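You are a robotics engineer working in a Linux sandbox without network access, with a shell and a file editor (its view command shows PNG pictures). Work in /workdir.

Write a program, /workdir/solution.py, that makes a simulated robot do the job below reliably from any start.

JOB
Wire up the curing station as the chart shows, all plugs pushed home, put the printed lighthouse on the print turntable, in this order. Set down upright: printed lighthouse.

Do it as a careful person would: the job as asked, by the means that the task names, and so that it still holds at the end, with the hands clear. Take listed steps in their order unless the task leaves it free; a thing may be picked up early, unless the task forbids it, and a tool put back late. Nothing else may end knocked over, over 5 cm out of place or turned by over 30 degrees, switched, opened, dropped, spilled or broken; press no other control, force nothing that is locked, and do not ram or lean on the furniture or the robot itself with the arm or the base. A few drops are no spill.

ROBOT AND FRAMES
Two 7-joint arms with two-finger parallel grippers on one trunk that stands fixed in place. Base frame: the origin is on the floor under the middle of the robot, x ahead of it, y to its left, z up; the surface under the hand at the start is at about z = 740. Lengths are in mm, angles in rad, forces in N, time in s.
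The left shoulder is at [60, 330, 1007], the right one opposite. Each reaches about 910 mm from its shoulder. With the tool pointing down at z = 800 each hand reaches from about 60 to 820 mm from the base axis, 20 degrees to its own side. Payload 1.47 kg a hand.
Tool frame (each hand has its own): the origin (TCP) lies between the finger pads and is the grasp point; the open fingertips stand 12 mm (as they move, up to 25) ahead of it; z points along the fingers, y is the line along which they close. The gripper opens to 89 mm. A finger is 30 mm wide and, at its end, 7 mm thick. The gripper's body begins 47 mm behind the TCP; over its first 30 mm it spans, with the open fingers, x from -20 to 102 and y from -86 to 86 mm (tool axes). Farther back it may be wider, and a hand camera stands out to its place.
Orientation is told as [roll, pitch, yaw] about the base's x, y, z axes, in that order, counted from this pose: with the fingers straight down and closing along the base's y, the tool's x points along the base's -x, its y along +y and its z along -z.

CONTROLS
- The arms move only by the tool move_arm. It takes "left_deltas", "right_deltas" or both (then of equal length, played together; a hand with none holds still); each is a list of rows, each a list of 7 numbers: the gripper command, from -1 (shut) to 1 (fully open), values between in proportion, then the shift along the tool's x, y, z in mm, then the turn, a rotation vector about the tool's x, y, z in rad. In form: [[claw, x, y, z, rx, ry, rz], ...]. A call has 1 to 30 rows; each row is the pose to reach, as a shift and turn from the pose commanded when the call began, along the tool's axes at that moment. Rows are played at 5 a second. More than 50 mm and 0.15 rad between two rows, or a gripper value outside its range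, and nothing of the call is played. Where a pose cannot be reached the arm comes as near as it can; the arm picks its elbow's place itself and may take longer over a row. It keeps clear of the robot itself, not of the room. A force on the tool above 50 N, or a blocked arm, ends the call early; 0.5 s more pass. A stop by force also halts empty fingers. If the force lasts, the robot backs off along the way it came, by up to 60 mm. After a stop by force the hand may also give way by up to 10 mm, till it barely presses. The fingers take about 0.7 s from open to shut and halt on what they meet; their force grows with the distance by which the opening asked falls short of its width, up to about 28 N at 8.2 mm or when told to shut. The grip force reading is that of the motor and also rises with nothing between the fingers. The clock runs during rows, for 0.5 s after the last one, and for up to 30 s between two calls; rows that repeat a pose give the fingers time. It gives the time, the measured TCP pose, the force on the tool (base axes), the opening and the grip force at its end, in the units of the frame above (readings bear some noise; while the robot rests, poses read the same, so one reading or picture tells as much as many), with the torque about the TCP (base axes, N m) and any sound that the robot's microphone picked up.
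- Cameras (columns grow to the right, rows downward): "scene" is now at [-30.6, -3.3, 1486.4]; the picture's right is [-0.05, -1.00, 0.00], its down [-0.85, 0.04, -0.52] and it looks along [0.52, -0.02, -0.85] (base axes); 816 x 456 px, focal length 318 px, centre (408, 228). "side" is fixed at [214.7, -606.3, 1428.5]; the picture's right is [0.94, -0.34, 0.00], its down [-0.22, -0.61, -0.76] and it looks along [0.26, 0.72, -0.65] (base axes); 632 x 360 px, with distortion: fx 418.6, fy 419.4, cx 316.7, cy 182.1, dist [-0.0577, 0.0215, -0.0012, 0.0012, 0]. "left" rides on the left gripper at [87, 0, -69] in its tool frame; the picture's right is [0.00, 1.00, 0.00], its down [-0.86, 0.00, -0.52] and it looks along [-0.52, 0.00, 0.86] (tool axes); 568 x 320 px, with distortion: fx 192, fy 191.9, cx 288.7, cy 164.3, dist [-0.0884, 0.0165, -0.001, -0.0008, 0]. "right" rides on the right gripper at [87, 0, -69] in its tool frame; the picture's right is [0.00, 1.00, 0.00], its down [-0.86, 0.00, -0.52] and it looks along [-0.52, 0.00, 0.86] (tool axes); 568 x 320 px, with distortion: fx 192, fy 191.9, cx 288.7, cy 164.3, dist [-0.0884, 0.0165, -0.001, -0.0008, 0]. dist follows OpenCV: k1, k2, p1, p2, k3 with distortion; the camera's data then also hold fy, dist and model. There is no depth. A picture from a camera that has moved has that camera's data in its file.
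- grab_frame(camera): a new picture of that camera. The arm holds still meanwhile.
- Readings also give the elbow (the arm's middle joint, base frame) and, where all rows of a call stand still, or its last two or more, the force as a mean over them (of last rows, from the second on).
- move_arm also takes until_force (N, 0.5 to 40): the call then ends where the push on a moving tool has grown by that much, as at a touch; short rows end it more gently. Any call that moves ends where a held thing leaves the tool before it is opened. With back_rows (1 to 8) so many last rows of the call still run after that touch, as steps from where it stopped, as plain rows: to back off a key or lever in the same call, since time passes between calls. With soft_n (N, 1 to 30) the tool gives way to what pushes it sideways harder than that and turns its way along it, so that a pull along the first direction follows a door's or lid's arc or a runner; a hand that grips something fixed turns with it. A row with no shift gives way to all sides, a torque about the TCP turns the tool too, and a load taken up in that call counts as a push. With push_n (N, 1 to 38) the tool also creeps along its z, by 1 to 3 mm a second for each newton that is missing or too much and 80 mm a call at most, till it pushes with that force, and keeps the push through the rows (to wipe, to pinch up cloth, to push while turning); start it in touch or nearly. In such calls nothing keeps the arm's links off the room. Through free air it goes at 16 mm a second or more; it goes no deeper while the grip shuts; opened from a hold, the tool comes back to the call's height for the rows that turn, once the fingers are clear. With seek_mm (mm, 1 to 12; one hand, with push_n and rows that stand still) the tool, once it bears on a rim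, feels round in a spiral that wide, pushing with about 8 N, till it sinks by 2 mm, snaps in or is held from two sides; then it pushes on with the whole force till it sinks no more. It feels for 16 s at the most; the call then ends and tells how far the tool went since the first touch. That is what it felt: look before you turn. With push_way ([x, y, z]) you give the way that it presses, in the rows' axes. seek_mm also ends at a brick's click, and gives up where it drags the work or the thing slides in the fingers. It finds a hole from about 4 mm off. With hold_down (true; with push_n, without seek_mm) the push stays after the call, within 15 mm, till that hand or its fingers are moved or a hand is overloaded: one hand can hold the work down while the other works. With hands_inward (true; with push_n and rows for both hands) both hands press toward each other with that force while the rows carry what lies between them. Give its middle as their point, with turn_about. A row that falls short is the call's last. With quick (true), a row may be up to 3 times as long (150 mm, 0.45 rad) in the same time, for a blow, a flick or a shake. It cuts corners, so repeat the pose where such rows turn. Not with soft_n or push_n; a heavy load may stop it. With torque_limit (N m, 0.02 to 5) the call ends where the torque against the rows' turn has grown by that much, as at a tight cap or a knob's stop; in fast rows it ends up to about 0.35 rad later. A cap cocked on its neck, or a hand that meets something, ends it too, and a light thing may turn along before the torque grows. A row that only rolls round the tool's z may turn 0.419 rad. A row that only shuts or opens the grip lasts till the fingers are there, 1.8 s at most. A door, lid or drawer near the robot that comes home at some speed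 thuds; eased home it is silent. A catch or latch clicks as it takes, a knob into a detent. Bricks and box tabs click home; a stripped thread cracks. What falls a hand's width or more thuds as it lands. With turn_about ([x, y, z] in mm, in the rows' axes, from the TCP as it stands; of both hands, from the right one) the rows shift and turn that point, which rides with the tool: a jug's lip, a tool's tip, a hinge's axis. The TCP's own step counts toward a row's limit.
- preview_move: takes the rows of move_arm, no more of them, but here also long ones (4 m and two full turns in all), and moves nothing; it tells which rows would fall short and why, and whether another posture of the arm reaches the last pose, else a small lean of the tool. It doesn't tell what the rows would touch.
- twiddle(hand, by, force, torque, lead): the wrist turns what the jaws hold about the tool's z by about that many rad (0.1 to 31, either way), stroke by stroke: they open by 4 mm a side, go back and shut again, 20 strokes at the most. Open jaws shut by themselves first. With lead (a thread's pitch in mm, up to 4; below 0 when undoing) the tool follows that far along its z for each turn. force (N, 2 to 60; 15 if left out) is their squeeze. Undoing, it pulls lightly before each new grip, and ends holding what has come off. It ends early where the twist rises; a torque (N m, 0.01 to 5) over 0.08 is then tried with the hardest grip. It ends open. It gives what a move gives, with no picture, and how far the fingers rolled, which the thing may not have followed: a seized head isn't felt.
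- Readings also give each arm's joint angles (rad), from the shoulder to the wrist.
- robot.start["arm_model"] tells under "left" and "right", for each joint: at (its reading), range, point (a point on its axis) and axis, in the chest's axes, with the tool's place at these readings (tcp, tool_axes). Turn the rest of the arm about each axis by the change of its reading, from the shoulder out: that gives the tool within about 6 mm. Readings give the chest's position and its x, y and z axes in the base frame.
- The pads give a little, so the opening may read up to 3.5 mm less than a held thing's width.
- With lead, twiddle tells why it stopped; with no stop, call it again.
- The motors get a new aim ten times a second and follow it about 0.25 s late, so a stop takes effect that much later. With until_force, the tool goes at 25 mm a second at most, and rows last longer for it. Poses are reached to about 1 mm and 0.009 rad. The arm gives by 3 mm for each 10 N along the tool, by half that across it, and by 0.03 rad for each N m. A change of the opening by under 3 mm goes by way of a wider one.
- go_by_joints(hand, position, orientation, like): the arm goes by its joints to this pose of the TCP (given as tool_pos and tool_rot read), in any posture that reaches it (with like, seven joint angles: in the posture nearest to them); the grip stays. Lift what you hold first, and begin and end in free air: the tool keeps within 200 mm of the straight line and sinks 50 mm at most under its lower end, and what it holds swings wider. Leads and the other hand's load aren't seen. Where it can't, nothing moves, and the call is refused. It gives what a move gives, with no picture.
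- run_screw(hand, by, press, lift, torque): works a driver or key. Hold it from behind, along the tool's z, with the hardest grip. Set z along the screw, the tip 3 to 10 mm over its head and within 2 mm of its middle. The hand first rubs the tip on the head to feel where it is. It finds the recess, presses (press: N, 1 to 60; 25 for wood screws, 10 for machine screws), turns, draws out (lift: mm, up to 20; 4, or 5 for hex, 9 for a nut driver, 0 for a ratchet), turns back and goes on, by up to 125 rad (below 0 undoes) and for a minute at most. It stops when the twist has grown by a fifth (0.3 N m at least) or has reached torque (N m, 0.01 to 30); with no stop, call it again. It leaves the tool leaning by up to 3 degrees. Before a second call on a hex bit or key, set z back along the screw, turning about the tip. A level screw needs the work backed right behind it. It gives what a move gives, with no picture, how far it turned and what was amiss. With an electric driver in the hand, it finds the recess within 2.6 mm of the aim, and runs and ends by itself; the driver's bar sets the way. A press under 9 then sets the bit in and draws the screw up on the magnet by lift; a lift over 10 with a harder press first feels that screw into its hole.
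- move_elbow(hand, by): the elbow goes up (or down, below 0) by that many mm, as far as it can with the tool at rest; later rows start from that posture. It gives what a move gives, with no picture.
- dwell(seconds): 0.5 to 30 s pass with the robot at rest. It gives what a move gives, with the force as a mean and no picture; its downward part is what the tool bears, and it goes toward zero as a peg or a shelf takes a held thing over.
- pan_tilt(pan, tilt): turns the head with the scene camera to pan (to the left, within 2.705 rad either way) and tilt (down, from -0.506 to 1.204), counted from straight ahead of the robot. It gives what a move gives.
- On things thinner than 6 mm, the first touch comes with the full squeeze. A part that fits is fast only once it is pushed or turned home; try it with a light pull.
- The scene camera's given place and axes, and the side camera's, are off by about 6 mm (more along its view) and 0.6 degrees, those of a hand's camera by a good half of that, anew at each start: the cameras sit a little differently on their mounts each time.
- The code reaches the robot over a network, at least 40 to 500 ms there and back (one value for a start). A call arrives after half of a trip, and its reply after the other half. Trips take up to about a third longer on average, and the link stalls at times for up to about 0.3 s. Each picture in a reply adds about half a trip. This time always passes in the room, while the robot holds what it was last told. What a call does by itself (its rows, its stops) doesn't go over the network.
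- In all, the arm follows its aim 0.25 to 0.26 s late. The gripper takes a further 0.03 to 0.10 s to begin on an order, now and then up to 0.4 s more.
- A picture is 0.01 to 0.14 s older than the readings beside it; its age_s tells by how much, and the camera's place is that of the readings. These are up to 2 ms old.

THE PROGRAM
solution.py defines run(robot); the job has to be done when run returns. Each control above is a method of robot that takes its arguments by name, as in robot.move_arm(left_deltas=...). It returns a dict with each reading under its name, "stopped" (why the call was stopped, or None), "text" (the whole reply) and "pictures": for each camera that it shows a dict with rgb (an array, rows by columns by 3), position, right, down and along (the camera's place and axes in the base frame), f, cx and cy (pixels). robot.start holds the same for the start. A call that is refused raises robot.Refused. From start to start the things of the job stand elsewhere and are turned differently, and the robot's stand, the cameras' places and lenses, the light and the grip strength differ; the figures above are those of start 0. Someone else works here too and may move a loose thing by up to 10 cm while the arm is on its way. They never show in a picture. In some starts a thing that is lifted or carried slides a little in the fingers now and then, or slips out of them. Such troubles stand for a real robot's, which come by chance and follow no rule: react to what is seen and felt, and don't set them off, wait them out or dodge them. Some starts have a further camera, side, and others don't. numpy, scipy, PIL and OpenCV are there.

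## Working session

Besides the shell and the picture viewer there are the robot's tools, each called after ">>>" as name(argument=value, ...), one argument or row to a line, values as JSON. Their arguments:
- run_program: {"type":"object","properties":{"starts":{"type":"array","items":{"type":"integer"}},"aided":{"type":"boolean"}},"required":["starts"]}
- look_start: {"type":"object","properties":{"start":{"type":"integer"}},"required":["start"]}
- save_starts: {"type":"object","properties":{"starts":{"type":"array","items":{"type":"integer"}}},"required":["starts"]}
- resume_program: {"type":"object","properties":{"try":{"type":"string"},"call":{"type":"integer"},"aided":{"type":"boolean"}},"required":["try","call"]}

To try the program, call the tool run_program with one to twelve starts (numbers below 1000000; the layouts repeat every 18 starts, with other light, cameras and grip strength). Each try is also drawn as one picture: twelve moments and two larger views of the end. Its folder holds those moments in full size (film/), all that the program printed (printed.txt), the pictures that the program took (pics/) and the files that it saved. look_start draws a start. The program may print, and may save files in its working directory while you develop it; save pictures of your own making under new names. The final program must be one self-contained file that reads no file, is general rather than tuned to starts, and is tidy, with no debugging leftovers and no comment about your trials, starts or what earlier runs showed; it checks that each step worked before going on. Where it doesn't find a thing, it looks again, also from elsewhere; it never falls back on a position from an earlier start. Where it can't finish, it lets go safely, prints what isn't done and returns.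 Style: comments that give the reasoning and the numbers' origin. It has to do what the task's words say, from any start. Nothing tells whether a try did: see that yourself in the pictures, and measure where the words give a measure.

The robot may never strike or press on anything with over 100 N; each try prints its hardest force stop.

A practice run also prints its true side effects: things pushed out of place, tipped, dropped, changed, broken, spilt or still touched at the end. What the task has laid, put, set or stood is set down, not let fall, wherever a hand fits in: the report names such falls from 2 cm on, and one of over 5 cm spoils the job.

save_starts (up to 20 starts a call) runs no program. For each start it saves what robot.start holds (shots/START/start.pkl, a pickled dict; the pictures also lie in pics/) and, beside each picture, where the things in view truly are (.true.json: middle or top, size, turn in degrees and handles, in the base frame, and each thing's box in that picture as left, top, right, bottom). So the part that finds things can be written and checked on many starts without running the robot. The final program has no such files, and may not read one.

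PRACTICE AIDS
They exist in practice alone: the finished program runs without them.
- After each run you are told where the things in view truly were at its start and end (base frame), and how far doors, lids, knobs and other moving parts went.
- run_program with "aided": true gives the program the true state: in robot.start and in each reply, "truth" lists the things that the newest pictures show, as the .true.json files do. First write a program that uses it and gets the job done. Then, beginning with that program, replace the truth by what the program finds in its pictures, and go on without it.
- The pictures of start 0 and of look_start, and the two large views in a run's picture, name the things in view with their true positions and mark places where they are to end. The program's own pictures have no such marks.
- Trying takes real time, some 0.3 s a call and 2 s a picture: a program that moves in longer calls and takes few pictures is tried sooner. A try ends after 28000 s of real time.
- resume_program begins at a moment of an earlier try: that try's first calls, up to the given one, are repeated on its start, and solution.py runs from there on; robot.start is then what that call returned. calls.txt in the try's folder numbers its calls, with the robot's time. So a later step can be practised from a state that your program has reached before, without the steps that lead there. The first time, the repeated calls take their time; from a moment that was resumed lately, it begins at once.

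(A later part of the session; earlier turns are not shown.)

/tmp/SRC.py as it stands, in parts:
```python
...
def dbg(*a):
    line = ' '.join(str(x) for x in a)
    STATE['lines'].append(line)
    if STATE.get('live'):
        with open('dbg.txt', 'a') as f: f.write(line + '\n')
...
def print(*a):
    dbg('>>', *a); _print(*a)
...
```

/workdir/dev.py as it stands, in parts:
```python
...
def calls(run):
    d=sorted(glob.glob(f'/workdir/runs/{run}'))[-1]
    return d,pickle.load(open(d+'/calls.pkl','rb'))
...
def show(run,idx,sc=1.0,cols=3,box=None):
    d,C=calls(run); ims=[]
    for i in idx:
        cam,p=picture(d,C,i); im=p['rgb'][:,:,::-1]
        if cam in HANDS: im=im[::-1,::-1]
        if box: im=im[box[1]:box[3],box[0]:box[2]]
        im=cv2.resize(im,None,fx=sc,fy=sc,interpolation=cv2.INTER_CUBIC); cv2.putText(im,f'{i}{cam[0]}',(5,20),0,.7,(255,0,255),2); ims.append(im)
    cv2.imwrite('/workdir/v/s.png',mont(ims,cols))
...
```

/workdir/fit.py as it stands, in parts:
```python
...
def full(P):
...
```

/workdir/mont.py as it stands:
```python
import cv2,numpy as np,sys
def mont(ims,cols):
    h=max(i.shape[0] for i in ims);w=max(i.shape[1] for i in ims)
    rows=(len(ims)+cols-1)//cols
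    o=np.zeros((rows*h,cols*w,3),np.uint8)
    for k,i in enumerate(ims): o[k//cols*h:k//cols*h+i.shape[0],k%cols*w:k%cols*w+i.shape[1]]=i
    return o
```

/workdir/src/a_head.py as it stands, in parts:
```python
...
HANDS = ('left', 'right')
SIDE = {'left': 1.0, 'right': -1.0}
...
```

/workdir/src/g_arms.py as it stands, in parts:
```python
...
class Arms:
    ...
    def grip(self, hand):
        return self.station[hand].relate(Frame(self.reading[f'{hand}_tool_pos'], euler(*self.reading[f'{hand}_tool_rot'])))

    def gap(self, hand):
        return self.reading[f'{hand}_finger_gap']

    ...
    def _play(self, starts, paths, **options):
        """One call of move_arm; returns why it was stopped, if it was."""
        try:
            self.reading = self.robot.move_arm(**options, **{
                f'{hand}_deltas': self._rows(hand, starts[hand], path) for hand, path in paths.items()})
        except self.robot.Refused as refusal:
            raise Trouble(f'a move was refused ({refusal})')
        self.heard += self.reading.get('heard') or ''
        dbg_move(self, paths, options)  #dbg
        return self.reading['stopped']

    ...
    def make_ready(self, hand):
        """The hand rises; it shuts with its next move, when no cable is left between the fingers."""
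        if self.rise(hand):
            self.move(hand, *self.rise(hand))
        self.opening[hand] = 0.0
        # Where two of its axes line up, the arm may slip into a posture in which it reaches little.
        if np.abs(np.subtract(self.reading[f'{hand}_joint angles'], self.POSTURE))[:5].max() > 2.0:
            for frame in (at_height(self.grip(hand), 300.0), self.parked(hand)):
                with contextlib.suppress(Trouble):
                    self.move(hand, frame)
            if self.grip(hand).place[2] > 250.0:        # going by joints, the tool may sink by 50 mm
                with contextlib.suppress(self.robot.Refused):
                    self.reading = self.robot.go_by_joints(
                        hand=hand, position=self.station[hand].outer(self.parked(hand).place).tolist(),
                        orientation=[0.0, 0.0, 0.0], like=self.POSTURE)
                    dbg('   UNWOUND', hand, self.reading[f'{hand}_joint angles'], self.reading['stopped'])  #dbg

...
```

```bash
cd /workdir && cat src/e_survey.py; awk '/#349 PIC/,/#363 /' runs/017_start118/dbg.txt | cut -c1-200 | head -44
```

```text
# ---------------------------------------------------------------- how the leads lie
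# A lead's course runs from the nose of one plug to that of the other, in equal links.
LEAD_LENGTH, LINKS, CABLE_RADIUS = 458.0, 36, 1.8
PLUG_TAIL = 24.0            # from a plug's middle to the end of its strain relief
CABLE_LENGTH = LEAD_LENGTH - 2 * (PLUG_HALF_LENGTH + PLUG_TAIL)


def crossings(first, second):
    """Where two courses (complex x + iy) cross as seen from above: rows of how many links along each it is."""
    apart = second - first[:, None]
    # How far to the left of each link of the one course each point of the other lies.
    of_first = ((first[1:] - first[:-1]).conj()[:, None] * apart[:-1]).imag
    of_second = ((second[:-1] - second[1:]).conj() * apart[:, :-1]).imag
    i, j = np.nonzero((of_first[:, :-1] * of_first[:, 1:] < 0) & (of_second[:-1] * of_second[1:] < 0))
    return np.stack([i + of_second[i, j] / (of_second[i, j] - of_second[i + 1, j]),
                     j + of_first[i, j] / (of_first[i, j] - of_first[i, j + 1])], -1)


def flat(points):
    """Places on the bench as complex numbers."""
    return points[..., 0] + 1j * points[..., 1]


def along(points, links):
    """The points of a course so many links from its start."""
    return np.stack([np.interp(links, range(len(points)), column) for column in points.T], -1)


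def evenly(points, count):
    lengths = np.concatenate([[0.0], np.cumsum(np.linalg.norm(np.diff(points, axis=0), axis=1))])
    return along(points, np.interp(np.linspace(0, lengths[-1], count), lengths, range(len(points))))


def cheapest_way(costs, start, end):
    """The cost and the cells (rows, columns) of the cheapest way across a map of costs."""
    cells = np.arange(costs.size).reshape(costs.shape)
    pairs = ((cells[1:], cells[:-1], 1.0), (cells[:, 1:], cells[:, :-1], 1.0),
             (cells[1:, 1:], cells[:-1, :-1], 1.41), (cells[1:, :-1], cells[:-1, 1:], 1.41))
    here, there = (np.concatenate([pair[k].ravel() for pair in pairs]) for k in (0, 1))
    lengths = np.concatenate([np.full(pair[0].size, pair[2]) for pair in pairs])
    graph = sparse.csr_matrix((lengths * (costs.flat[here] + costs.flat[there]), (here, there)), (costs.size,) * 2)
    totals, before = dijkstra(graph, False, cells[end], return_predecessors=True)
    way = [cells[start]]
    while way[-1] != cells[end]:
        way.append(before[way[-1]])
    return totals[cells[start]], np.unravel_index(way, costs.shape)


def along_sight(view, points, z):
    """The points moved along the view's lines of sight to the height z."""
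    eye = view.camera.place
    return eye + (points - eye) * (z - eye[2]) / (points[..., 2:] - eye[2])


def turns(course):
    """The angles between the links of a course."""
    steps = np.diff(flat(course))
    return np.angle(steps[1:] / steps[:-1])


def distance_to(cells, shape):
    free = np.ones(shape, bool)
    free[cells] = False
    return CELL * ndimage.distance_transform_edt(free)


def spare(line):
    """How much of a cable a line from tail to tail leaves unexplained."""
    return CABLE_LENGTH - np.abs(np.diff(flat(evenly(line, 30)))).sum()


def with_loop(way, costs, shown, ground):
    """A way that is far too short for a cable has cut off a loop, which is put back in here."""
    apart = distance_to(way, costs.shape)
    left_out = apart * shown * (apart < spare(ground[way]) / 2)
    if spare(ground[way]) < 70.0 or left_out.max() < 20.0:
        return ground[way]
    apex = np.unravel_index(left_out.argmax(), costs.shape)
    first, last = np.transpose(way)[[0, -1]]
    _, out = cheapest_way(costs, tuple(first), apex)
    used = (distance_to(out, costs.shape) < 5.0) & (apart > 10.0) & (distance_to(apex, costs.shape) > 10.0)
    cells = tuple(np.hstack([out, cheapest_way(costs + 3.0 * used, apex, tuple(last))[1]]))
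    # The loop may run either way round; the cable takes the smoother one.
    line, loop = ground[cells], np.nonzero(apart[cells] > 3.0)[0]
    other = np.concatenate([line[:loop[0]], line[loop[0]:loop[-1]][::-1], line[loop[-1]:]])
    line = min(line, other, key=lambda line: np.sum(turns(evenly(line, 30)) ** 2))
    return min(ground[way], line, key=lambda line: abs(spare(line)))


def line_in(view, colour, plugs, tails):
    """The way from tail to tail that leaves the colour the least in one view, and its cost."""
    ground = bench_level(CABLE_RADIUS) + 20.0 * AHEAD       # raised things show farther off
    shown = view.at_points(view.colour(colour), ground).clip(0, 1)
    covered, unseen = (view.at_points(gain * view.hidden(colour), ground, 1.0) for gain in (1, 0))
    # A gap is likeliest out of the picture or over the bench's edge, then behind something else.
    gaps = np.where((unseen > 0.5) | (ground[..., 0] < BENCH_EDGE), 0.3, 3.0 - 2.0 * covered)
    ends = [np.unravel_index(np.linalg.norm(ground - end, axis=2).argmin(), shown.shape)
            for end in along_sight(view, tails, CABLE_RADIUS)]
    costs = 0.05 * (1.1 - shown) + gaps * np.clip((0.3 - shown) / 0.2, 0, 1)
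    cost, way = cheapest_way(costs, *ends)
    cable = (shown > 0.35) & (covered < 0.5) & (ground[..., 0] > BENCH_EDGE + 10.0)
    for plug in plugs:
        cable &= np.linalg.norm(ground - along_sight(view, plug.place, CABLE_RADIUS), axis=2) > PLUG_TAIL + 8.0
    line = with_loop(way, costs, cable, ground)
    return cost + 0.05 * max(spare(line) - 40.0, 0.0), line


class Survey:
    """What two or more views show of the leads: plugs, courses, and which lies over which."""
    HEIGHTS = (7.0, 13.0, 20.0, 28.0, 36.0, 46.0)

    def __init__(self, views, sockets):
        self.views, self.sockets = views, sockets
        self.filled = {y for colour in LEADS for y in sockets[colour]
                       if max(likeness(views, colour, PLUG, seat(y, out)) for out in (0.0, 4.0)) > 0.55}
        layers = np.array([agreed(views, LEADS, bench_level(z)) for z in self.HEIGHTS]).swapaxes(0, 1)
        self.plugs, self.courses = {}, {}       # both from the end that belongs in the left socket
        for colour, layer in zip(LEADS, layers):
            loose = self.loose_plugs(colour, layer)
            plugs = [seat(y) if y in self.filled else loose.pop() if loose else None for y in sockets[colour]]
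            if None in plugs:
                continue
            course = self.trace(colour, plugs)
            # A lead is bent to a U.  It is not twisted if the plug on the U's left goes to the left socket.
            if self.filled.isdisjoint(sockets[colour]) and turns(course).sum() < 0:
                plugs, course = plugs[::-1], course[::-1]
            self.plugs[colour], self.courses[colour] = plugs, course
        self.below = {}         # for each two leads, the links at which the first passes under the second
        for a, b in itertools.combinations(self.courses, 2):
            met, top = self.first_on_top(a, b)
            self.below[a, b], self.below[b, a] = met[~top, 0], met[top, 1]

    def covered_at(self, colour):
        """The links at which a lead passes under others."""
        return np.concatenate([[]] + [links for (lower, _), links in self.below.items() if lower == colour])

    def loose_plugs(self, colour, layers):
        taken = [seat(y).place for y in self.sockets[colour] if y in self.filled]
        wanted, found = 2 - len(taken), []
        for place in blobs(layers, self.HEIGHTS, 4.0, 7):
            if sum(score > 0.8 for score, _ in found) >= wanted:
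                break
            if all(norm(place - other) > 13.0 for other in taken):
                plug, score = plug_near(self.views, colour, place)
                if score > 0.55 and all(norm(plug.place - other) > 12.0 for other in taken):
                    found.append((score, plug))
                    taken.append(plug.place)
        for score, plug in found: dbg('  ', colour, plug, round(score, 2))  #dbg
        return [plug for _, plug in sorted(found, key=lambda pair: -pair[0])[:wanted]]

    def trace(self, colour, plugs):
        """A lead's course.  The view that shows most of it gives its line, the others its height."""
        tails = np.array([plug.outer([-PLUG_TAIL - 4.0, 0.0, 0.0]) for plug in plugs])
        _, line, view = min(((*line_in(view, colour, plugs, tails), view) for view in self.views), key=lambda found: found[0])
        line = evenly(ndimage.gaussian_filter1d(line, 1.5, 0, mode='nearest'), 2 + len(line) // 2)
        heights = np.arange(CABLE_RADIUS, 48.0, 1.5)
        points = along_sight(view, line[:, None], heights[:, None])
        misses = [1 - np.maximum(other.at_points(other.colour(colour), points) / 0.8,
                                 0.7 * other.at_points(other.hidden(colour), points, 1.0)).clip(0, 1)
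                  for other in self.views if other is not view]
        ends = [(row, np.abs(heights - tail[2]).argmin()) for row, tail in zip((0, len(line) - 1), tails)]
        # Where the views cannot tell the height, the cable is taken to sink to the bench.
        _, cells = cheapest_way(np.mean(misses, 0) + 0.5 + 0.006 * heights, *ends)
        cable = ndimage.gaussian_filter1d(points[cells], 1.0, 0, mode='nearest')
        noses = [plug.outer([[PLUG_HALF_LENGTH, 0.0, 0.0], [-PLUG_TAIL, 0.0, 0.0]]) for plug in plugs]
        return evenly(np.concatenate([noses[0], cable, noses[1][::-1]]), LINKS + 1)

    def broken(self, colour, link, reach, other):
        """How clearly the views show the other colour breaking this lead's line near a link."""
        points = along(self.courses[colour], np.clip(link + np.linspace(-reach, reach, 25), 0, LINKS))
        side = np.cross(UP, np.gradient(points, axis=0))
        side /= np.linalg.norm(side, axis=1, keepdims=True) + 1e-9
        strip = points[:, None] + np.arange(-3.5, 3.6, 0.7)[:, None] * side[:, None]
        total = weights = 1e-9
        for view in self.views:
            own, foreign = (view.at_points(view.colour(name), strip).max(1) for name in (colour, other))
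            weight = view.scale_at(points[12]) ** 2 * min(own.max(), foreign.max(), 0.5)
            total += weight * np.max((1 - own / (own.max() + 1e-9)) * np.clip(foreign / 0.3, 0, 1))
            weights += weight
        return total / weights

    def first_on_top(self, first, second):
        """The crossings of two leads, and for each whether the first lead is the upper one."""
        met = crossings(flat(self.courses[first]), flat(self.courses[second]))
        tops = []
        for s, t in met:
            # The stretch that is judged ends halfway to the next crossing of the same two.
            reach = np.clip(0.5 * np.abs(met[met[:, 0] != s, 0] - s).min(initial=9.0), 0.8, 1.6)
            higher = along(self.courses[first], s)[2] - along(self.courses[second], t)[2]
            score = self.broken(second, t, reach, first) - self.broken(first, s, reach, second) + (higher / 10.0) ** 3
            dbg('      cross', first, second, along(self.courses[first], s).round(), round(higher, 1), round(score, 2))  #dbg
            tops.append(score > 0)
        return met, np.array(tops, bool)


     #349 PIC right
   yellow (-6.2 -76.3 27.8 y2 r4) 0.93
   green (-233.5 -140.4 7.2 y42 r-1) 0.94
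   green (-204.8 -302.9 6.8 y-7 r-1) 0.94
      cross red blue [-142.  124.    9.] -3.8 -0.92
SURVEY filled [-69.0, -23.0, 69.0, 170.0, 290.0] under {'rb': [23]}
      TRUE r(-13.8 290.1 36.7 y-0 r0) r(-14.0 69.1 36.7 y-0 r0) g(-233.2 -139.7 7.7 y43 r0) g(-205.3 -301.8 7.7 y-5 r0) b(-13.9 170.1 36.7 y-0 r0) b(-14.1 -22.9 36.7 y-0 r0) y(-16.1 -68.9 36.7 y-0 r0)
   tower [((-201.9 388.9 -0.0 y0 r90), 0.92)]
   option yellow 1 0.35 grasp 4.46 tries []
   option yellow 1 0.12 grasp inf tries []
   option green 0 0.12 grasp 0.0 tries []
   option green 1 0.12 grasp 0.0 tries []
   plan 8.4 yR gR gL
   preview every row is in reach
STEP right yR (-6.2 -76.3 27.8 y2 r4) cost 1.0+4.6 covered [] 
     #351 t833 r to (-27.2 -77.2 104.5 y2 r24) -> (-25.6 -76.5 102.8 y2 r24) F [0.7, 0.1, 0.6] gap 23.9   
     #352 PIC right
   3 views (-15.3 -68.9 35.4 y-0 r4)
      TRUE y(-16.1 -68.9 36.7 y-0 r0) y(-70.2 -149.9 7.7 y-10 r0)
   preview every row is in reach
     #354 t835 r to (-24.2 -147.2 114.5 y2 r24) -> (-28.2 -146.8 116.1 y2 r24) F [0.0, 0.9, -0.6] gap 23.9   
     #355 PIC right
     #356 t837 r to (-27.2 -77.2 104.5 y2 r24) -> (-26.5 -78.1 104.7 y2 r24) F [-0.4, -0.2, 0.0] gap 23.9   
   2 near views (-15.5 -69.0 35.6 y-1 r2)
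   grasp 0.0 24.0 (-13.5 0.0 22.7 y0 r20) covered False
     #357 t839 r to (-29.6 -68.8 81.9 y-1 r22) -> (-28.1 -68.7 81.1 y-0 r22) F [-0.4, -0.6, 0.2] gap 23.9   
     #358 t840 r to (-29.6 -68.8 57.9 y-1 r22) -> (-29.5 -69.4 58.2 y-1 r22) F [0.3, 0.2, -0.2] gap 23.9 {'until_force': 4.0}  
     #359 PIC right
   before closing (-15.5 -68.4 35.6 y1 r2) 0.83 miss (-0.1 0.8 0.0 y2 r0)
     #360 t842 r to (-29.5 -69.4 58.2 y-1 r22) -> (-29.9 -68.6 58.4 y-1 r22) F [-0.5, 0.8, -0.5] gap 14.0   
     #361 t843 r to (-29.9 -68.6 58.4 y-1 r22) -> (-29.9 -68.6 58.4 y-1 r22) F [0.2, 3.2, 0.2] gap 14.0   
     #362 t844 r to (-29.9 -68.6 82.4 y-1 r22) -> (-30.2 -69.9 70.8 y-1 r21) F [10.8, 6.8, -18.6] gap 14.4   
     #363 t846 r to (-65.7 -290.0 59.1 y0 r20) -> (-33.5 -70.3 99.4 y-1 r22) F [-1.2, 0.4, 0.3] gap 0.0 {'until_force': 4.0} stopped in row 1 (right hand): the held thing left the tool; the commanded 
```

```bash
cd /workdir && cat > t.py <<'E'
from dev import *
show('017_start118',[348,349],1.3,2)
E
python3 t.py
```

```text
(no output)
```

View /workdir/v/s.png

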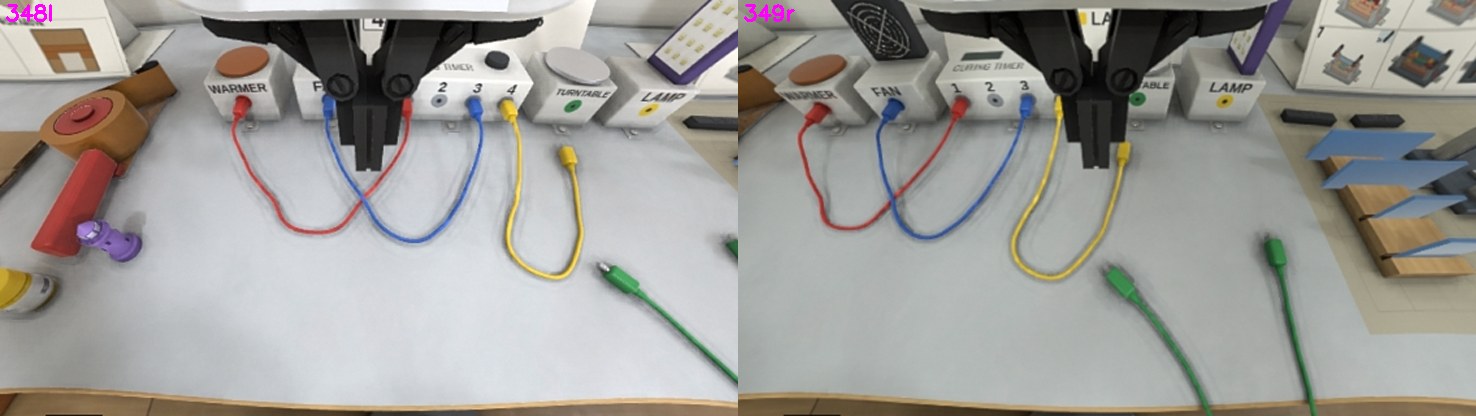

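```bash
cd /workdir && cat > t.py <<'E'
from dev import *
d,C=calls('017_start117')
m=C[0][2]['arm_model']
for h in HANDS:
    print(h,[j['range'] for j in m[h]['joints']] if 'joints' in m[h] else m[h])
for r in sorted(glob.glob('runs/01[567]_*')):
    L=open(r+'/dbg.txt').read().splitlines()
    st=[l for l in L if l.startswith('right (')][0][:26]
    idx=[i for i,l in enumerate(L) if 'tower set' in l or 'fell short' in l]
    out=[]
    for i in idx:
        mv=[l for l in L[:i] if l.startswith('     #') and ' to ' in l][-1].split()
        out.append(mv[2]+' '+mv[7]+mv[8]+(' SHORT' if 'short' in L[i] else ' '+L[i][13:].split(' y')[0]))
    print(r[5:],st,out)
E
python3 t.py; grep -n "" runs/017_start117/dbg.txt | awk -F: '/fell short/{print $1; exit}' > /tmp/n; sed -n "$(( $(cat /tmp/n)-22 )),$(( $(cat /tmp/n)+6 ))p" runs/017_start117/dbg.txt | cut -c1-230
```

```text
left {'at': [1.30463, -0.66584, -0.72867, 2.11359, -0.42464, 1.55893, -2.44259], 'range': [[-3.05433, 3.05433], [-2.02458, 2.05949], [-3.05433, 3.05433], [-0.05236, 3.15905], [-3.05433, 3.05433], [-1.65806, 3.10669], [-3.05433, 3.05433]], 'point': [[60.0, 330.0, 0.0], [60.0, 330.0, 0.0], [12.4, 504.6, 230.4], [54.2, 484.1, 254.6], [337.8, 287.9, 321.3], [337.8, 287.9, 321.3], [396.0, 239.1, 224.3]], 'axis': [[0.0, 0.0, -1.0], [0.9648, 0.263, 0.0], [0.1624, -0.5959, -0.7864], [0.5821, 0.7014, -0.4113], [-0.7661, 0.6426, 0.0117], [0.6427, 0.7662, 0.0008], [-0.0007, -0.0004, 1.0]], 'slides': [False, False, False, False, False, False, False], 'tcp': [396.1, 239.1, 74.5], 'tool_axes': [[-1.0, -0.0011, -0.0007], [-0.0011, 1.0, 0.0004], [0.0007, 0.0004, -1.0]]}
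right {'at': [0.53145, -0.08622, -0.00175, 1.9258, -0.00017, 1.30184, -2.61241], 'range': [[-3.05433, 3.05433], [-2.02458, 2.05949], [-3.05433, 3.05433], [-0.05236, 3.15905], [-3.05433, 3.05433], [-1.65806, 3.10669], [-3.05433, 3.05433]], 'point': [[60.0, -330.0, 0.0], [60.0, -330.0, 0.0], [38.3, -342.8, 291.9], [83.4, -316.3, 296.4], [386.1, -139.1, 280.2], [386.1, -139.1, 280.2], [451.7, -100.7, 183.2]], 'axis': [[0.0, 0.0, 1.0], [-0.5067, 0.8621, 0.0], [-0.0742, -0.0436, 0.9963], [-0.5053, 0.863, 0.0001], [0.8319, 0.4872, -0.2656], [-0.5053, 0.8629, 0.0], [0.0, 0.0, -1.0]], 'slides': [False, False, False, False, False, False, False], 'tcp': [451.7, -100.7, 33.4], 'tool_axes': [[-1.0, -0.0005, 0.0], [-0.0005, 1.0, 0.0], [0.0, 0.0, -1.0]]}
015_start0 right (583.6 14.5 740.4 y- ['l y-0r7) (-224.0 387.2 -0.0', 'l y-41r17) (41.7 -169.9 76.0']
015_start1 right (583.1 -34.2 740.6 y ['l y-0r7) (-200.3 388.9 -0.0', 'r y20r26) SHORT', 'l y-44r17) (42.5 -169.8 76.0']
015_start11 right (533.2 -36.2 740.1 y ['l y-0r7) (-199.2 387.6 -0.0', 'r y-126r10) SHORT', 'r y-126r10) SHORT', 'r y-126r10) SHORT', 'r y-126r11) SHORT', 'r y-126r10) SHORT', 'r y-126r10) SHORT', 'r y-126r10) SHORT', 'r y-126r11) SHORT', 'r y-126r10) SHORT', 'r y-126r10) SHORT', 'r y-126r10) SHORT', 'r y-126r10) SHORT', 'r y-126r11) SHORT', 'r y-126r10) SHORT']
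015_start7 right (533.2 -34.1 739.9 y ['l y-46r17) (43.3 -168.2 76.0']
016_start2 right (682.6 -34.6 739.7 y ['l y0r7) (-199.9 389.3 -0.0', 'r y11r29) (42.2 -168.8 76.0']
016_start3 right (534.0 -33.9 739.6 y ['l y0r7) (-198.6 388.0 -0.0', 'l y-46r17) (41.8 -170.6 76.0']
016_start4 right (533.7 15.6 740.4 y- ['l y-0r7) (-244.2 392.3 -0.0', 'r y19r17) (43.9 -168.2 76.0']
016_start5 right (583.1 -34.2 739.4 y ['l y-0r7) (-179.4 386.1 -0.0', 'l y-44r17) (42.3 -169.8 76.0']
016_start6 right (633.6 -84.9 740.8 y ['l y-0r7) (-215.2 389.2 -0.0', 'r y0r7) SHORT', 'r y0r7) SHORT', 'r y0r7) SHORT', 'r y0r7) SHORT', 'r y0r7) SHORT', 'r y0r7) SHORT', 'r y0r7) SHORT', 'r y0r7) SHORT', 'r y0r7) SHORT', 'r y0r7) SHORT', 'r y0r7) SHORT']
016_start8 right (533.4 -83.2 739.1 y ['l y-0r7) (-162.8 389.8 -0.0', 'r y0r7) (42.5 -168.5 76.0']
017_start109 right (582.9 -35.4 740.4 y ['l y0r7) (-196.4 386.4 -0.0', 'l y-43r17) (44.2 -171.3 76.0']
017_start117 right (533.5 65.6 740.1 y- ['l y-0r7) (-200.3 387.6 -0.0', 'l y0r7) SHORT']
017_start118 right (633.1 64.9 739.3 y0 ['l y0r7) (-200.4 388.2 -0.0', 'l y-35r17) SHORT', 'l y-35r17) SHORT']
017_start119 right (532.3 -34.0 739.3 y ['l y-0r7) (-199.6 387.2 -0.0', 'l y-46r17) (41.8 -169.6 76.0']
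017_start120 right (633.3 115.9 739.7 y ['l y0r7) (-198.1 388.9 -0.0', 'l y0r7) SHORT']
017_start121 right (533.0 -84.1 739.1 y ['l y-0r7) (-198.3 389.7 -0.0', 'r y0r7) (44.0 -170.0 76.0']
017_start122 right (533.5 -35.0 739.9 y ['l y-0r7) (-199.9 388.6 -0.0', 'l y-46r17) (44.0 -169.4 76.0']
017_start123 right (533.2 63.8 741.4 y- ['l y0r7) (-254.2 390.8 -0.0', 'l y0r7) SHORT']
017_start124 right (683.5 -34.5 740.1 y ['l y-0r7) (-178.2 386.7 -0.0', 'r y10r29) (43.7 -170.0 76.0']
017_start125 right (532.7 -36.5 740.8 y ['l y-0r7) (-200.1 387.3 -0.0', 'l y-46r17) (44.2 -170.1 76.0']
   seat blue -23.0 out 0.31 (-14.3 -22.9 35.8 y-0 r0) 0.95
   seat yellow -69.0 out 0.28 (-14.3 -69.1 35.8 y1 r0) 0.93
     #311 t745 r to (-50.0 -230.0 105.0 y0 r7) -> (-49.9 -228.1 105.4 y0 r7) F [-0.4, -0.4, -0.8] gap 0.2   
     #312 PIC right
      TRUE r(-14.6 289.4 35.9 y0 r0) r(-14.5 68.4 35.9 y0 r0) g(-15.5 22.4 34.9 y0 r-2) g(-14.4 -170.6 35.9 y0 r0) b(-15.5 169.4 34.9 y0 r-2) b(-14.4 -23.6 35.9 y0 r0) y(-15.4 -69.6 36.9 y0 r3) y(-14.3 -290.6 35.9 y0 r0)
   seat green -170.0 out 0.28 (-14.3 -169.7 35.8 y-0 r0) 0.93
   seat yellow -290.0 out 1.33 (-15.3 -289.9 35.8 y-1 r0) 0.89
     #313 t748 l to (-175.0 280.0 185.0 y0 r0) -> (-173.4 280.4 186.5 y0 r-0) F [0.2, -0.3, -0.1] gap 0.0   
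     #314 PIC left
   tower [((-200.8 389.1 0.0 y0 r90), 0.88)]
      TRUE p(-201.6 387.3 29.9 y-176 r90)
   preview every row is in reach
     #316 t750 l to (-200.8 389.1 100.0 y0 r7) -> (-202.5 390.4 98.7 y-0 r7) F [-0.2, -1.5, -0.3] gap 47.5   
     #317 PIC left
   tower (-200.4 387.8 0.0 y0 r90) 0.87
     #318 t754 l to (-200.4 387.8 45.0 y0 r7) -> (-199.9 387.7 45.0 y-0 r7) F [0.3, -0.5, 0.3] gap 47.5 {'until_force': 3.0}  
     #319 PIC left
   tower (-201.2 388.2 0.0 y0 r90) 0.9
     #320 t755 l to (-201.2 388.2 45.0 y0 r7) -> (-201.2 387.7 44.8 y-0 r7) F [-0.8, 0.0, 0.0] gap 47.5 {'until_force': 3.0}  
     #321 t756 l to (-201.2 387.7 44.8 y-0 r7) -> (-201.2 387.7 44.8 y-0 r7) F [0.7, 0.2, 0.5] gap 26.4   
     #322 t763 l to (-158.0 -82.8 82.0 y0 r7) -> (-155.4 -82.2 82.7 y0 r7) F [0.2, 1.2, -1.6] gap 26.4   
     #323 t767 l to (42.5 -170.0 141.0 y0 r7) -> (-21.9 -167.3 141.8 y0 r7) F [-1.0, 0.4, -0.1] gap 26.4   {'left hand out of reach, approached as far as the arm can': 'row 17 (row 17: joint 1 at its end (1 is at the shoulder); sh
>> Trying anew: an arm fell short of its goal.
     #324 t770 l to (-21.9 -167.3 36.0 y0 r7) -> (-21.7 -168.3 87.6 y0 r7) F [-0.5, 0.0, 0.1] gap 26.4 {'until_force': 2.5} stopped in row 16 (left hand): the force on the tool changed by as much as  
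     #325 t772 l to (-21.7 -168.3 87.6 y0 r7) -> (-21.7 -168.4 87.6 y0 r7) F [-0.2, 0.9, 0.5] gap 48.2   
     #326 t773 l to (-21.7 -168.4 142.6 y0 r7) -> (-20.9 -167.0 142.0 y0 r7) F [0.0, -0.1, 0.3] gap 48.2   
     #327 t776 l to (-175.0 280.0 185.0 y0 r0) -> (-174.7 277.4 186.9 y-0 r-0) F [0.4, -0.6, -0.2] gap 0.0   
     #328 PIC left
   tower [((25.0 -256.8 -0.0 y0 r90), 0.74), ((30.6 -264.9 19.3 y124 r-4), 0.75), ((26.4 -257.2 18.2 y123 r-3), 0.73), ((31.4 -266.3 18.6 y124 r-4), 0.75)]
```

```bash
cd /workdir && cat > ins2.py <<'E'
import sys,re,glob
# for each insertion: moves from the last approach to release, and truth after
for r in sorted(glob.glob('runs/'+sys.argv[1])):
    L=open(r+'/dbg.txt').read().splitlines()
    for i,l in enumerate(L):
        if l.startswith('   home'):
            j=max(k for k in range(i) if L[k].startswith('   in hand'))
            mv=[x for x in L[j:i+3] if x.startswith('     #') and ' to ' in x]
            P=[re.search(r'(\w) to \((.*?)\) -> \((.*?)\) F \[(.*?)\] gap (\S+)',x).groups() for x in mv]
            y=float(P[1][1].split()[1])
            T=next(x for x in L[i:] if x.startswith('      TRUE'))
            pl=[(c,list(map(float,(a,b,z,yw,rr)))) for c,a,b,z,yw,rr in re.findall(r'(\w)\((\S+) (\S+) (\S+) y(\S+) r(\S+?)\)',T)]
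            me=[p for p in pl if abs(p[1][1]-y)<5 and p[1][2]>28]
            if not me: continue
            x,_,z,yw,rr=me[0][1]
            bad=abs(rr)>=2 or abs(yw)>=2 or x<-15.1
            if bad or len(sys.argv)>2:
                print(r[14:],P[0][0],me[0][0],round(y),'true',x,z,yw,rr,l[8:],'| F',*[f'[{p[3]}]'.replace(' ','') for p in P[1:]], '| z', P[1][1].split()[2], P[-3][2].split()[2],P[-2][2].split()[2])
E
python3 ins2.py '017_*'; python3 ins2.py '017_start119' all
```

```text
109 l y -69 true -13.9 36.6 -0.0 2.0 True depth 0.4 | F [-0.7,-1.1,0.0] [-8.0,2.1,2.1] [-5.9,3.2,3.1] [-3.2,-1.2,1.2] [0.0,0.2,-0.7] [0.0,-0.3,-0.2] | z 57.0 57.5 56.9
117 r g 22 true -14.5 34.9 0.0 -2.0 True depth 1.0 | F [0.1,1.3,0.2] [-6.3,0.3,1.1] [-7.3,0.0,1.6] [-7.1,-0.2,1.6] [-9.2,-1.3,3.4] [-5.5,0.6,1.3] [-4.9,-0.1,1.2] [-2.7,1.5,0.5] [0.0,-0.1,0.0] [0.0,1.0,-0.2] | z 56.5 56.2 57.2
117 l y -70 true -15.4 36.9 0.0 3.0 True depth 0.9 | F [0.5,0.6,1.9] [-0.9,0.6,1.3] [-0.9,0.7,0.4] [-6.8,2.6,2.6] [-9.0,2.5,3.8] [-6.9,1.7,3.8] [-0.4,1.2,-0.7] [-2.2,-0.2,0.0] [0.1,-0.4,-0.5] [0.3,0.8,0.5] | z 56.1 57.7 56.8
117 l b 170 true -15.5 34.9 0.0 -3.0 True depth 1.2 | F [-0.2,0.5,-1.0] [-8.4,0.8,3.9] [-3.3,-0.6,0.8] [0.3,-0.5,0.3] [1.3,-0.1,0.3] | z 56.5 56.0 56.1
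118 r y -69 true -16.1 36.7 -0.0 0.0 True depth 2.2 | F [3.6,0.7,-0.1] [-6.2,-2.7,3.2] [-7.9,-2.7,5.8] [-2.3,-2.0,3.4] [-0.5,0.3,0.4] [0.2,-0.2,0.7] | z 56.4 56.8 56.7
119 r g 22 true -14.2 36.7 -106.0 1.0 True depth 1.5 | F [4.1,1.2,1.1] [-5.3,-1.6,4.3] [-7.3,-3.0,4.6] [-8.1,-5.2,5.7] [-4.5,-2.5,3.8] [-2.8,-1.3,2.9] [-0.2,0.3,-0.6] [-0.9,-0.6,0.2] | z 58.3 58.9 58.8
120 r y -291 true -14.3 37.3 180.0 3.0 True depth 0.9 | F [3.1,0.1,0.4] [1.9,-0.5,0.6] [-0.8,-1.3,2.6] [0.1,-0.7,-0.3] [-7.6,-0.7,5.0] [-5.4,-0.2,4.6] [-2.6,-0.5,3.1] [-0.1,-0.5,-0.9] [0.7,-0.2,-0.5] | z 58.9 60.5 60.5
120 l y -69 true -14.3 36.3 180.0 0.0 True depth 0.3 | F [0.9,-2.0,-0.6] [-9.8,1.9,2.1] [-3.7,-0.8,-1.2] [-0.5,-0.6,-0.1] [0.1,0.0,0.6] | z 58.7 59.1 60.2
120 l r 69 true -15.3 37.3 -0.0 2.0 True depth 0.3 | F [-0.5,-1.0,-0.6] [-9.3,0.1,3.4] [-5.5,1.0,2.3] [-1.9,-0.1,1.6] [-0.2,0.5,0.2] [0.9,-0.1,0.3] | z 55.9 56.3 56.2
120 l r 290 true -15.2 36.3 -0.0 -1.0 True depth 0.4 | F [-0.3,-0.5,-0.3] [-9.9,-0.5,1.8] [-3.6,-1.1,0.7] [0.3,0.2,-0.3] [0.1,0.2,0.5] | z 57.2 57.4 57.2
121 r r 69 true -15.9 36.9 -0.0 0.0 True depth 0.9 | F [2.5,-0.6,0.0] [-4.5,-2.6,3.3] [-8.2,-4.0,3.4] [-3.8,-3.2,1.7] [-0.6,0.7,0.2] [-0.9,-0.7,-0.4] | z 56.5 56.5 56.4
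121 r b -24 true -16.1 36.9 -0.0 -1.0 True depth 2.4 | F [3.8,-0.4,-0.1] [-6.7,-0.9,5.8] [-8.0,-1.0,5.4] [-5.4,-1.0,4.5] [-5.2,-1.9,4.4] [-2.4,0.9,2.3] [0.1,0.6,-0.4] [-0.6,0.2,-1.0] | z 56.3 56.6 55.5
122 r g 23 true -15.5 37.1 -0.0 2.0 True depth 0.6 | F [3.4,0.4,-1.6] [-0.8,-0.9,1.9] [-0.3,-1.3,-0.6] [-7.3,-1.9,4.3] [-9.8,-3.1,5.9] [-5.1,-2.0,3.1] [-2.9,-1.9,3.4] [0.2,0.1,-0.7] [0.1,0.4,0.8] | z 57.1 58.1 58.1
122 l b 169 true -15.3 36.1 -0.0 0.0 True depth 1.7 | F [4.6,0.1,-1.7] [-8.7,2.5,6.0] [-3.2,1.6,3.0] [0.0,-0.9,-0.6] [-0.6,0.6,0.3] | z 57.5 57.6 57.5
122 r b -23 true -15.5 35.1 -0.0 -3.0 True depth 1.8 | F [-0.7,0.7,-0.3] [-7.5,-2.6,3.7] [-6.4,-2.0,3.2] [-1.2,0.6,-0.3] [-0.7,1.8,-0.8] [-4.2,0.3,0.8] [1.1,0.3,0.0] [0.7,-0.5,0.1] | z 56.1 56.1 56.1
122 l r 289 true -15.2 36.1 -0.0 -1.0 True depth 0.3 | F [0.0,0.9,-0.4] [-10.2,0.7,6.6] [-3.9,0.9,2.5] [0.4,-0.4,-0.4] [0.0,-0.4,-0.3] | z 56.7 56.8 56.8
123 l b 169 true -15.5 33.6 0.0 -2.0 True depth 2.2 | F [1.9,0.6,-1.5] [-4.0,1.4,1.1] [-6.1,1.6,3.9] [-9.4,4.2,4.1] [-4.5,1.8,2.4] [-4.4,1.4,1.8] [0.3,0.4,0.8] [-0.3,0.2,-0.9] | z 56.8 56.5 56.5
124 l r 68 true -15.3 36.9 -0.0 3.0 True depth 0.6 | F [3.6,-0.8,0.6] [-0.3,0.6,2.0] [-3.0,1.0,3.1] [-0.4,0.6,1.4] [-11.3,2.4,4.4] [-7.9,2.4,3.2] [-2.6,0.4,0.9] [0.6,-0.7,-0.1] [-0.7,-0.3,-0.4] | z 56.5 58.0 57.8
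124 r g 22 true -15.4 34.9 -0.0 -3.0 True depth 1.7 | F [-1.4,0.8,-0.7] [-8.0,-0.7,0.8] [-0.8,2.1,-4.2] [-4.4,0.8,-3.0] [0.6,0.5,-0.1] [1.3,-0.7,-0.6] | z 56.4 56.2 56.3
124 r y -291 true -15.1 34.9 -0.0 -3.0 True depth 1.8 | F [-0.7,-1.0,0.0] [-7.8,0.0,3.0] [-4.8,1.2,1.1] [-2.5,0.4,1.1] [0.3,0.1,0.1] [-0.7,-0.1,-0.7] | z 59.4 58.9 58.9
125 l r 289 true -14.5 36.2 -0.0 2.0 True depth -0.5 | F [3.0,-1.3,-1.6] [-0.8,0.8,3.2] [-0.5,-0.2,-0.8] [-8.9,2.0,5.9] [-4.7,0.4,1.6] [-2.3,0.4,0.8] [-0.3,0.8,-0.6] [0.1,-0.3,-0.6] | z 56.6 57.2 57.2
125 l y -70 true -13.8 36.2 -0.0 2.0 True depth -0.0 | F [-2.5,2.8,1.5] [-0.8,0.8,-1.1] [-8.8,3.5,3.8] [-5.5,3.7,3.9] [-4.2,2.5,1.9] [-0.4,-0.3,0.0] [0.0,0.1,0.4] | z 57.9 58.9 58.9
125 l b 169 true -14.6 35.2 -179.0 0.0 True depth 1.8 | F [2.8,0.3,0.0] [-5.8,1.5,5.6] [-9.2,1.0,6.0] [-4.0,0.6,3.9] [-0.4,0.4,0.2] [0.0,0.6,-0.1] | z 56.5 56.5 56.4
125 r b -22 true -13.8 35.2 180.0 0.0 True depth 0.4 | F [-1.3,0.8,0.2] [-6.0,0.1,0.9] [-8.1,-1.1,1.5] [-3.8,1.2,-0.1] [-0.8,0.5,-0.3] [-1.0,0.5,0.1] | z 57.9 58.1 58.1
119 l r 290 true -12.9 36.7 -0.0 1.0 True depth 1.0 | F [-0.5,-0.5,0.4] [-9.5,0.8,5.2] [-3.2,-0.2,0.8] [0.4,-0.1,-0.1] [-0.1,-0.4,0.9] | z 56.3 57.3 57.3
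119 r g 22 true -14.2 36.7 -106.0 1.0 True depth 1.5 | F [4.1,1.2,1.1] [-5.3,-1.6,4.3] [-7.3,-3.0,4.6] [-8.1,-5.2,5.7] [-4.5,-2.5,3.8] [-2.8,-1.3,2.9] [-0.2,0.3,-0.6] [-0.9,-0.6,0.2] | z 58.3 58.9 58.8
119 r g -171 true -13.5 36.7 -0.0 0.0 True depth 1.1 | F [-0.4,2.2,0.6] [-7.9,2.2,0.6] [-3.9,2.0,0.2] [0.3,-0.6,-0.1] [-0.3,-0.2,0.3] | z 57.0 57.2 57.2
119 l b -23 true -13.3 36.7 -0.0 0.0 True depth 0.8 | F [-1.4,0.7,0.4] [-6.2,4.0,2.3] [-9.4,3.2,3.0] [-3.8,1.7,2.2] [0.2,0.2,0.2] [0.1,-0.1,-0.6] | z 56.8 56.9 57.0
119 r y -70 true -13.3 36.7 -0.0 0.0 True depth 0.9 | F [-1.2,-0.1,0.0] [-7.6,-1.4,2.5] [-5.2,-1.9,1.4] [-2.7,1.0,-2.0] [1.1,-0.2,0.1] [0.1,0.1,-0.2] | z 56.5 56.6 57.7
119 r y -291 true -13.6 36.7 -0.0 0.0 True depth 0.0 | F [-1.2,0.0,0.4] [-7.8,-0.7,2.8] [-2.8,1.3,0.8] [0.1,0.2,0.6] [0.6,-0.3,0.6] | z 60.3 60.2 60.2
119 r r 68 true -14.2 36.7 -0.0 0.0 True depth 0.6 | F [4.6,0.1,-1.5] [-4.7,-4.0,2.9] [-7.7,-4.2,6.2] [-5.6,-3.7,4.2] [-4.1,-3.7,3.7] [0.2,-0.1,0.9] [0.4,0.5,0.1] | z 56.6 56.8 56.7
119 l b 170 true -13.0 36.7 -0.0 0.0 True depth 0.3 | F [-1.1,0.2,0.1] [-10.0,2.0,4.1] [-2.1,-0.3,-1.8] [-1.0,0.5,0.3] [-0.3,0.0,0.2] | z 56.7 56.8 58.2
```

```bash
cd /workdir && cat > t.py <<'E'
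from dev import *
import matplotlib; matplotlib.use('Agg'); import matplotlib.pyplot as plt
fig,ax=plt.subplots(2,3,figsize=(16,9))
for k,h in enumerate(HANDS):
    R=[]
    for r in sorted(glob.glob('runs/01[67]_*')):
        d,C=calls(r[5:])
        for n,kw,x in C:
            if h+'_joint angles' in x: R.append([*x[h+'_tool_pos'],*x[h+'_tool_rot'],*x[h+'_joint angles']])
    R=np.unique(np.round(R,2),axis=0)
    dist=np.hypot(R[:,0]-60,R[:,1]-330*SIDE[h])
    s=ax[k,0].scatter(-R[:,1],R[:,0],c=R[:,6],s=8,cmap='jet',vmin=-1,vmax=3.1); plt.colorbar(s); ax[k,0].set_title(h+' j1')
    s=ax[k,1].scatter(-R[:,1],R[:,0],c=R[:,7],s=8,cmap='jet'); plt.colorbar(s); ax[k,1].set_title(h+' j2')
    s=ax[k,2].scatter(R[:,6],R[:,7],c=dist,s=8,cmap='jet'); plt.colorbar(s); ax[k,2].set_title(h+' j1 j2 dist')
plt.tight_layout(); plt.savefig('v/s.png',dpi=90)
for r in ('017_start117','017_start118','017_start119','017_start124','017_start121'):
    d,C=calls(r)
    idx=[i for i,(n,kw,x) in enumerate(C) if n=='move_arm' and 24<max(x['left_finger_gap'],x['right_finger_gap'])<29 and i>250 and max(x['left_grip_force'],x['right_grip_force'])>10]
    for i in idx[:4]:
        x=C[i][2]; h=max(HANDS,key=lambda h:x[h+'_finger_gap']); print(r[4:],i,h,np.round(x[h+'_tool_pos']),np.round(x[h+'_joint angles'],2))
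E
python3 t.py
```

```text
Traceback (most recent call last):
  File "/workdir/t.py", line 2, in <module>
    import matplotlib; matplotlib.use('Agg'); import matplotlib.pyplot as plt
    ^^^^^^^^^^^^^^^^^
ModuleNotFoundError: No module named 'matplotlib'
```

View /workdir/v/s.png

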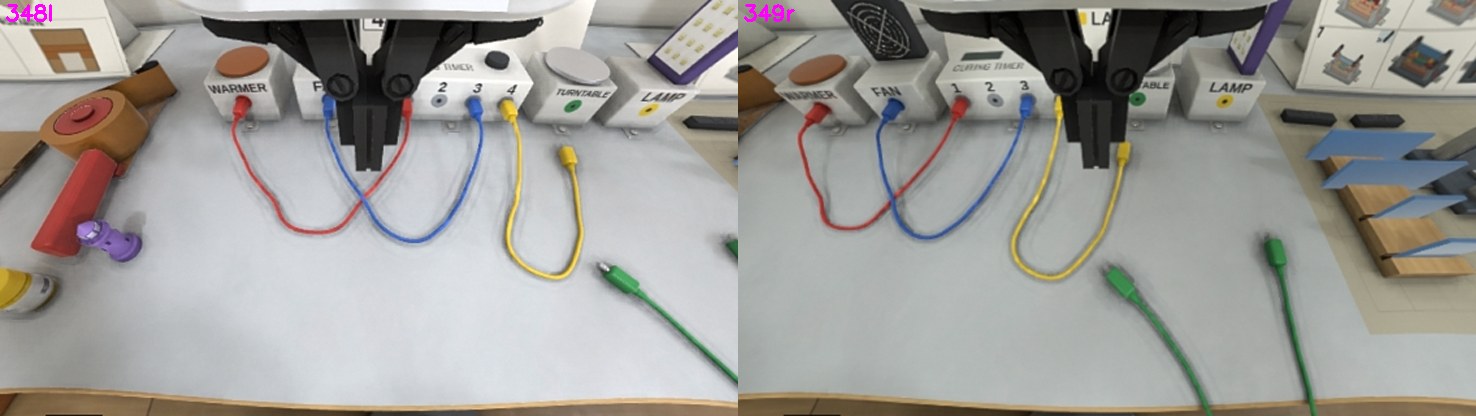

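```bash
cd /workdir && cat > t.py <<'E'
from dev import *
ims=[]
def sc(X,Y,c,xr,yr,cr,t):
    im=np.full((360,480,3),255,np.uint8); col=cv2.applyColorMap(np.clip((c-cr[0])/(cr[1]-cr[0])*255,0,255).astype(np.uint8)[:,None],cv2.COLORMAP_JET)[:,0]
    for x,y,k in zip(X,Y,col): cv2.circle(im,(int((x-xr[0])/(xr[1]-xr[0])*480),int(360-(y-yr[0])/(yr[1]-yr[0])*360)),2,k.tolist(),-1)
    cv2.putText(im,f'{t} x{xr} y{yr} c{cr}',(3,14),0,.42,(0,0,0),1); cv2.rectangle(im,(0,0),(479,359),(0,0,0)); ims.append(im)
for k,h in enumerate(HANDS):
    R=[]
    for r in sorted(glob.glob('runs/01[67]_*')):
        d,C=calls(r[5:])
        for n,kw,x in C:
            if h+'_joint angles' in x: R.append([*x[h+'_tool_pos'],*x[h+'_tool_rot'],*x[h+'_joint angles']])
    R=np.unique(np.round(R,2),axis=0)
    dist=np.hypot(R[:,0]-60,R[:,1]-330*SIDE[h])
    sc(-R[:,1],R[:,0],R[:,6],(-550,550),(150,800),(-1,3.1),h+' j1')
    sc(-R[:,1],R[:,0],R[:,7],(-550,550),(150,800),(-1.5,1.5),h+' j2')
    sc(R[:,6],R[:,7],dist,(-1.5,3.2),(-2,2),(200,800),h+' j1 j2 dist')
cv2.imwrite('v/s.png',mont(ims,3))
for r in ('017_start117','017_start118','017_start119','017_start124','017_start121'):
    d,C=calls(r)
    idx=[i for i,(n,kw,x) in enumerate(C) if n=='move_arm' and 24<max(x['left_finger_gap'],x['right_finger_gap'])<29 and i>250 and max(x['left_grip_force'],x['right_grip_force'])>10]
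    for i in idx[:4]:
        x=C[i][2]; h=max(HANDS,key=lambda h:x[h+'_finger_gap']); print(r[4:],i,h,np.round(x[h+'_tool_pos']),np.round(x[h+'_joint angles'],2))
E
python3 t.py
```

```text
start117 259 left [512. 355. 797.] [ 1.93 -0.44 -2.02  2.37 -0.75  0.57 -2.66]
start117 260 left [512. 354. 841.] [ 1.74 -0.36 -1.79  2.36 -0.58  0.66 -2.78]
start117 261 left [513. 355. 879.] [ 1.54 -0.39 -1.56  2.32 -0.56  0.78 -2.78]
start117 278 left [506. 235. 821.] [ 2.01 -0.64 -1.76  2.32 -0.97  0.81 -2.24]
start118 256 left [531. 150. 824.] [-0.78  0.6   1.18  2.17 -0.81  0.73 -2.86]
start118 258 left [535. 154. 790.] [-0.69  0.67  1.06  2.15 -0.88  0.7  -2.82]
start118 259 left [535. 153. 768.] [-0.64  0.7   1.    2.14 -0.94  0.67 -2.78]
start118 294 left [612. 134. 797.] [ 2.78 -0.74 -2.3   1.82 -0.81  0.83 -2.27]
start119 253 left [290.  50. 821.] [ 0.84 -0.    0.09  2.49 -0.16  0.8  -0.57]
start119 256 left [218.  56. 833.] [ 0.92 -0.17  0.18  2.63 -0.08  0.84 -0.48]
start119 258 left [290.  50. 823.] [ 0.83 -0.01  0.11  2.49 -0.15  0.8  -0.58]
start119 259 left [287.  52. 792.] [ 0.82  0.03  0.1   2.57 -0.14  0.63 -0.6 ]
start124 294 right [502. 352. 786.] [ 0.67  1.34  0.79  0.81 -1.02  0.75 -2.77]
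start124 295 right [ 532. -133.  821.] [-0.31  0.3   0.58  2.35 -1.31  0.12 -1.95]
start124 296 right [ 727. -204.  880.] [-0.45  0.66  0.73  1.74 -0.85  0.48 -2.59]
start124 298 right [ 727. -205.  864.] [-0.43  0.69  0.7   1.75 -0.88  0.45 -2.56]
start121 284 right [334. 305. 784.] [ 1.32  0.96 -0.21  1.15  0.08  0.99 -1.98]
start121 285 right [ 376. -166.  822.] [ 1.04 -0.19 -0.58  2.73 -0.36  0.49 -2.37]
start121 286 right [ 575. -253.  883.] [ 0.58  0.21 -0.44  2.1   0.1   0.73 -3.06]
start121 288 right [ 577. -254.  860.] [ 0.49  0.25 -0.35  2.11  0.11  0.68 -3.07]
```

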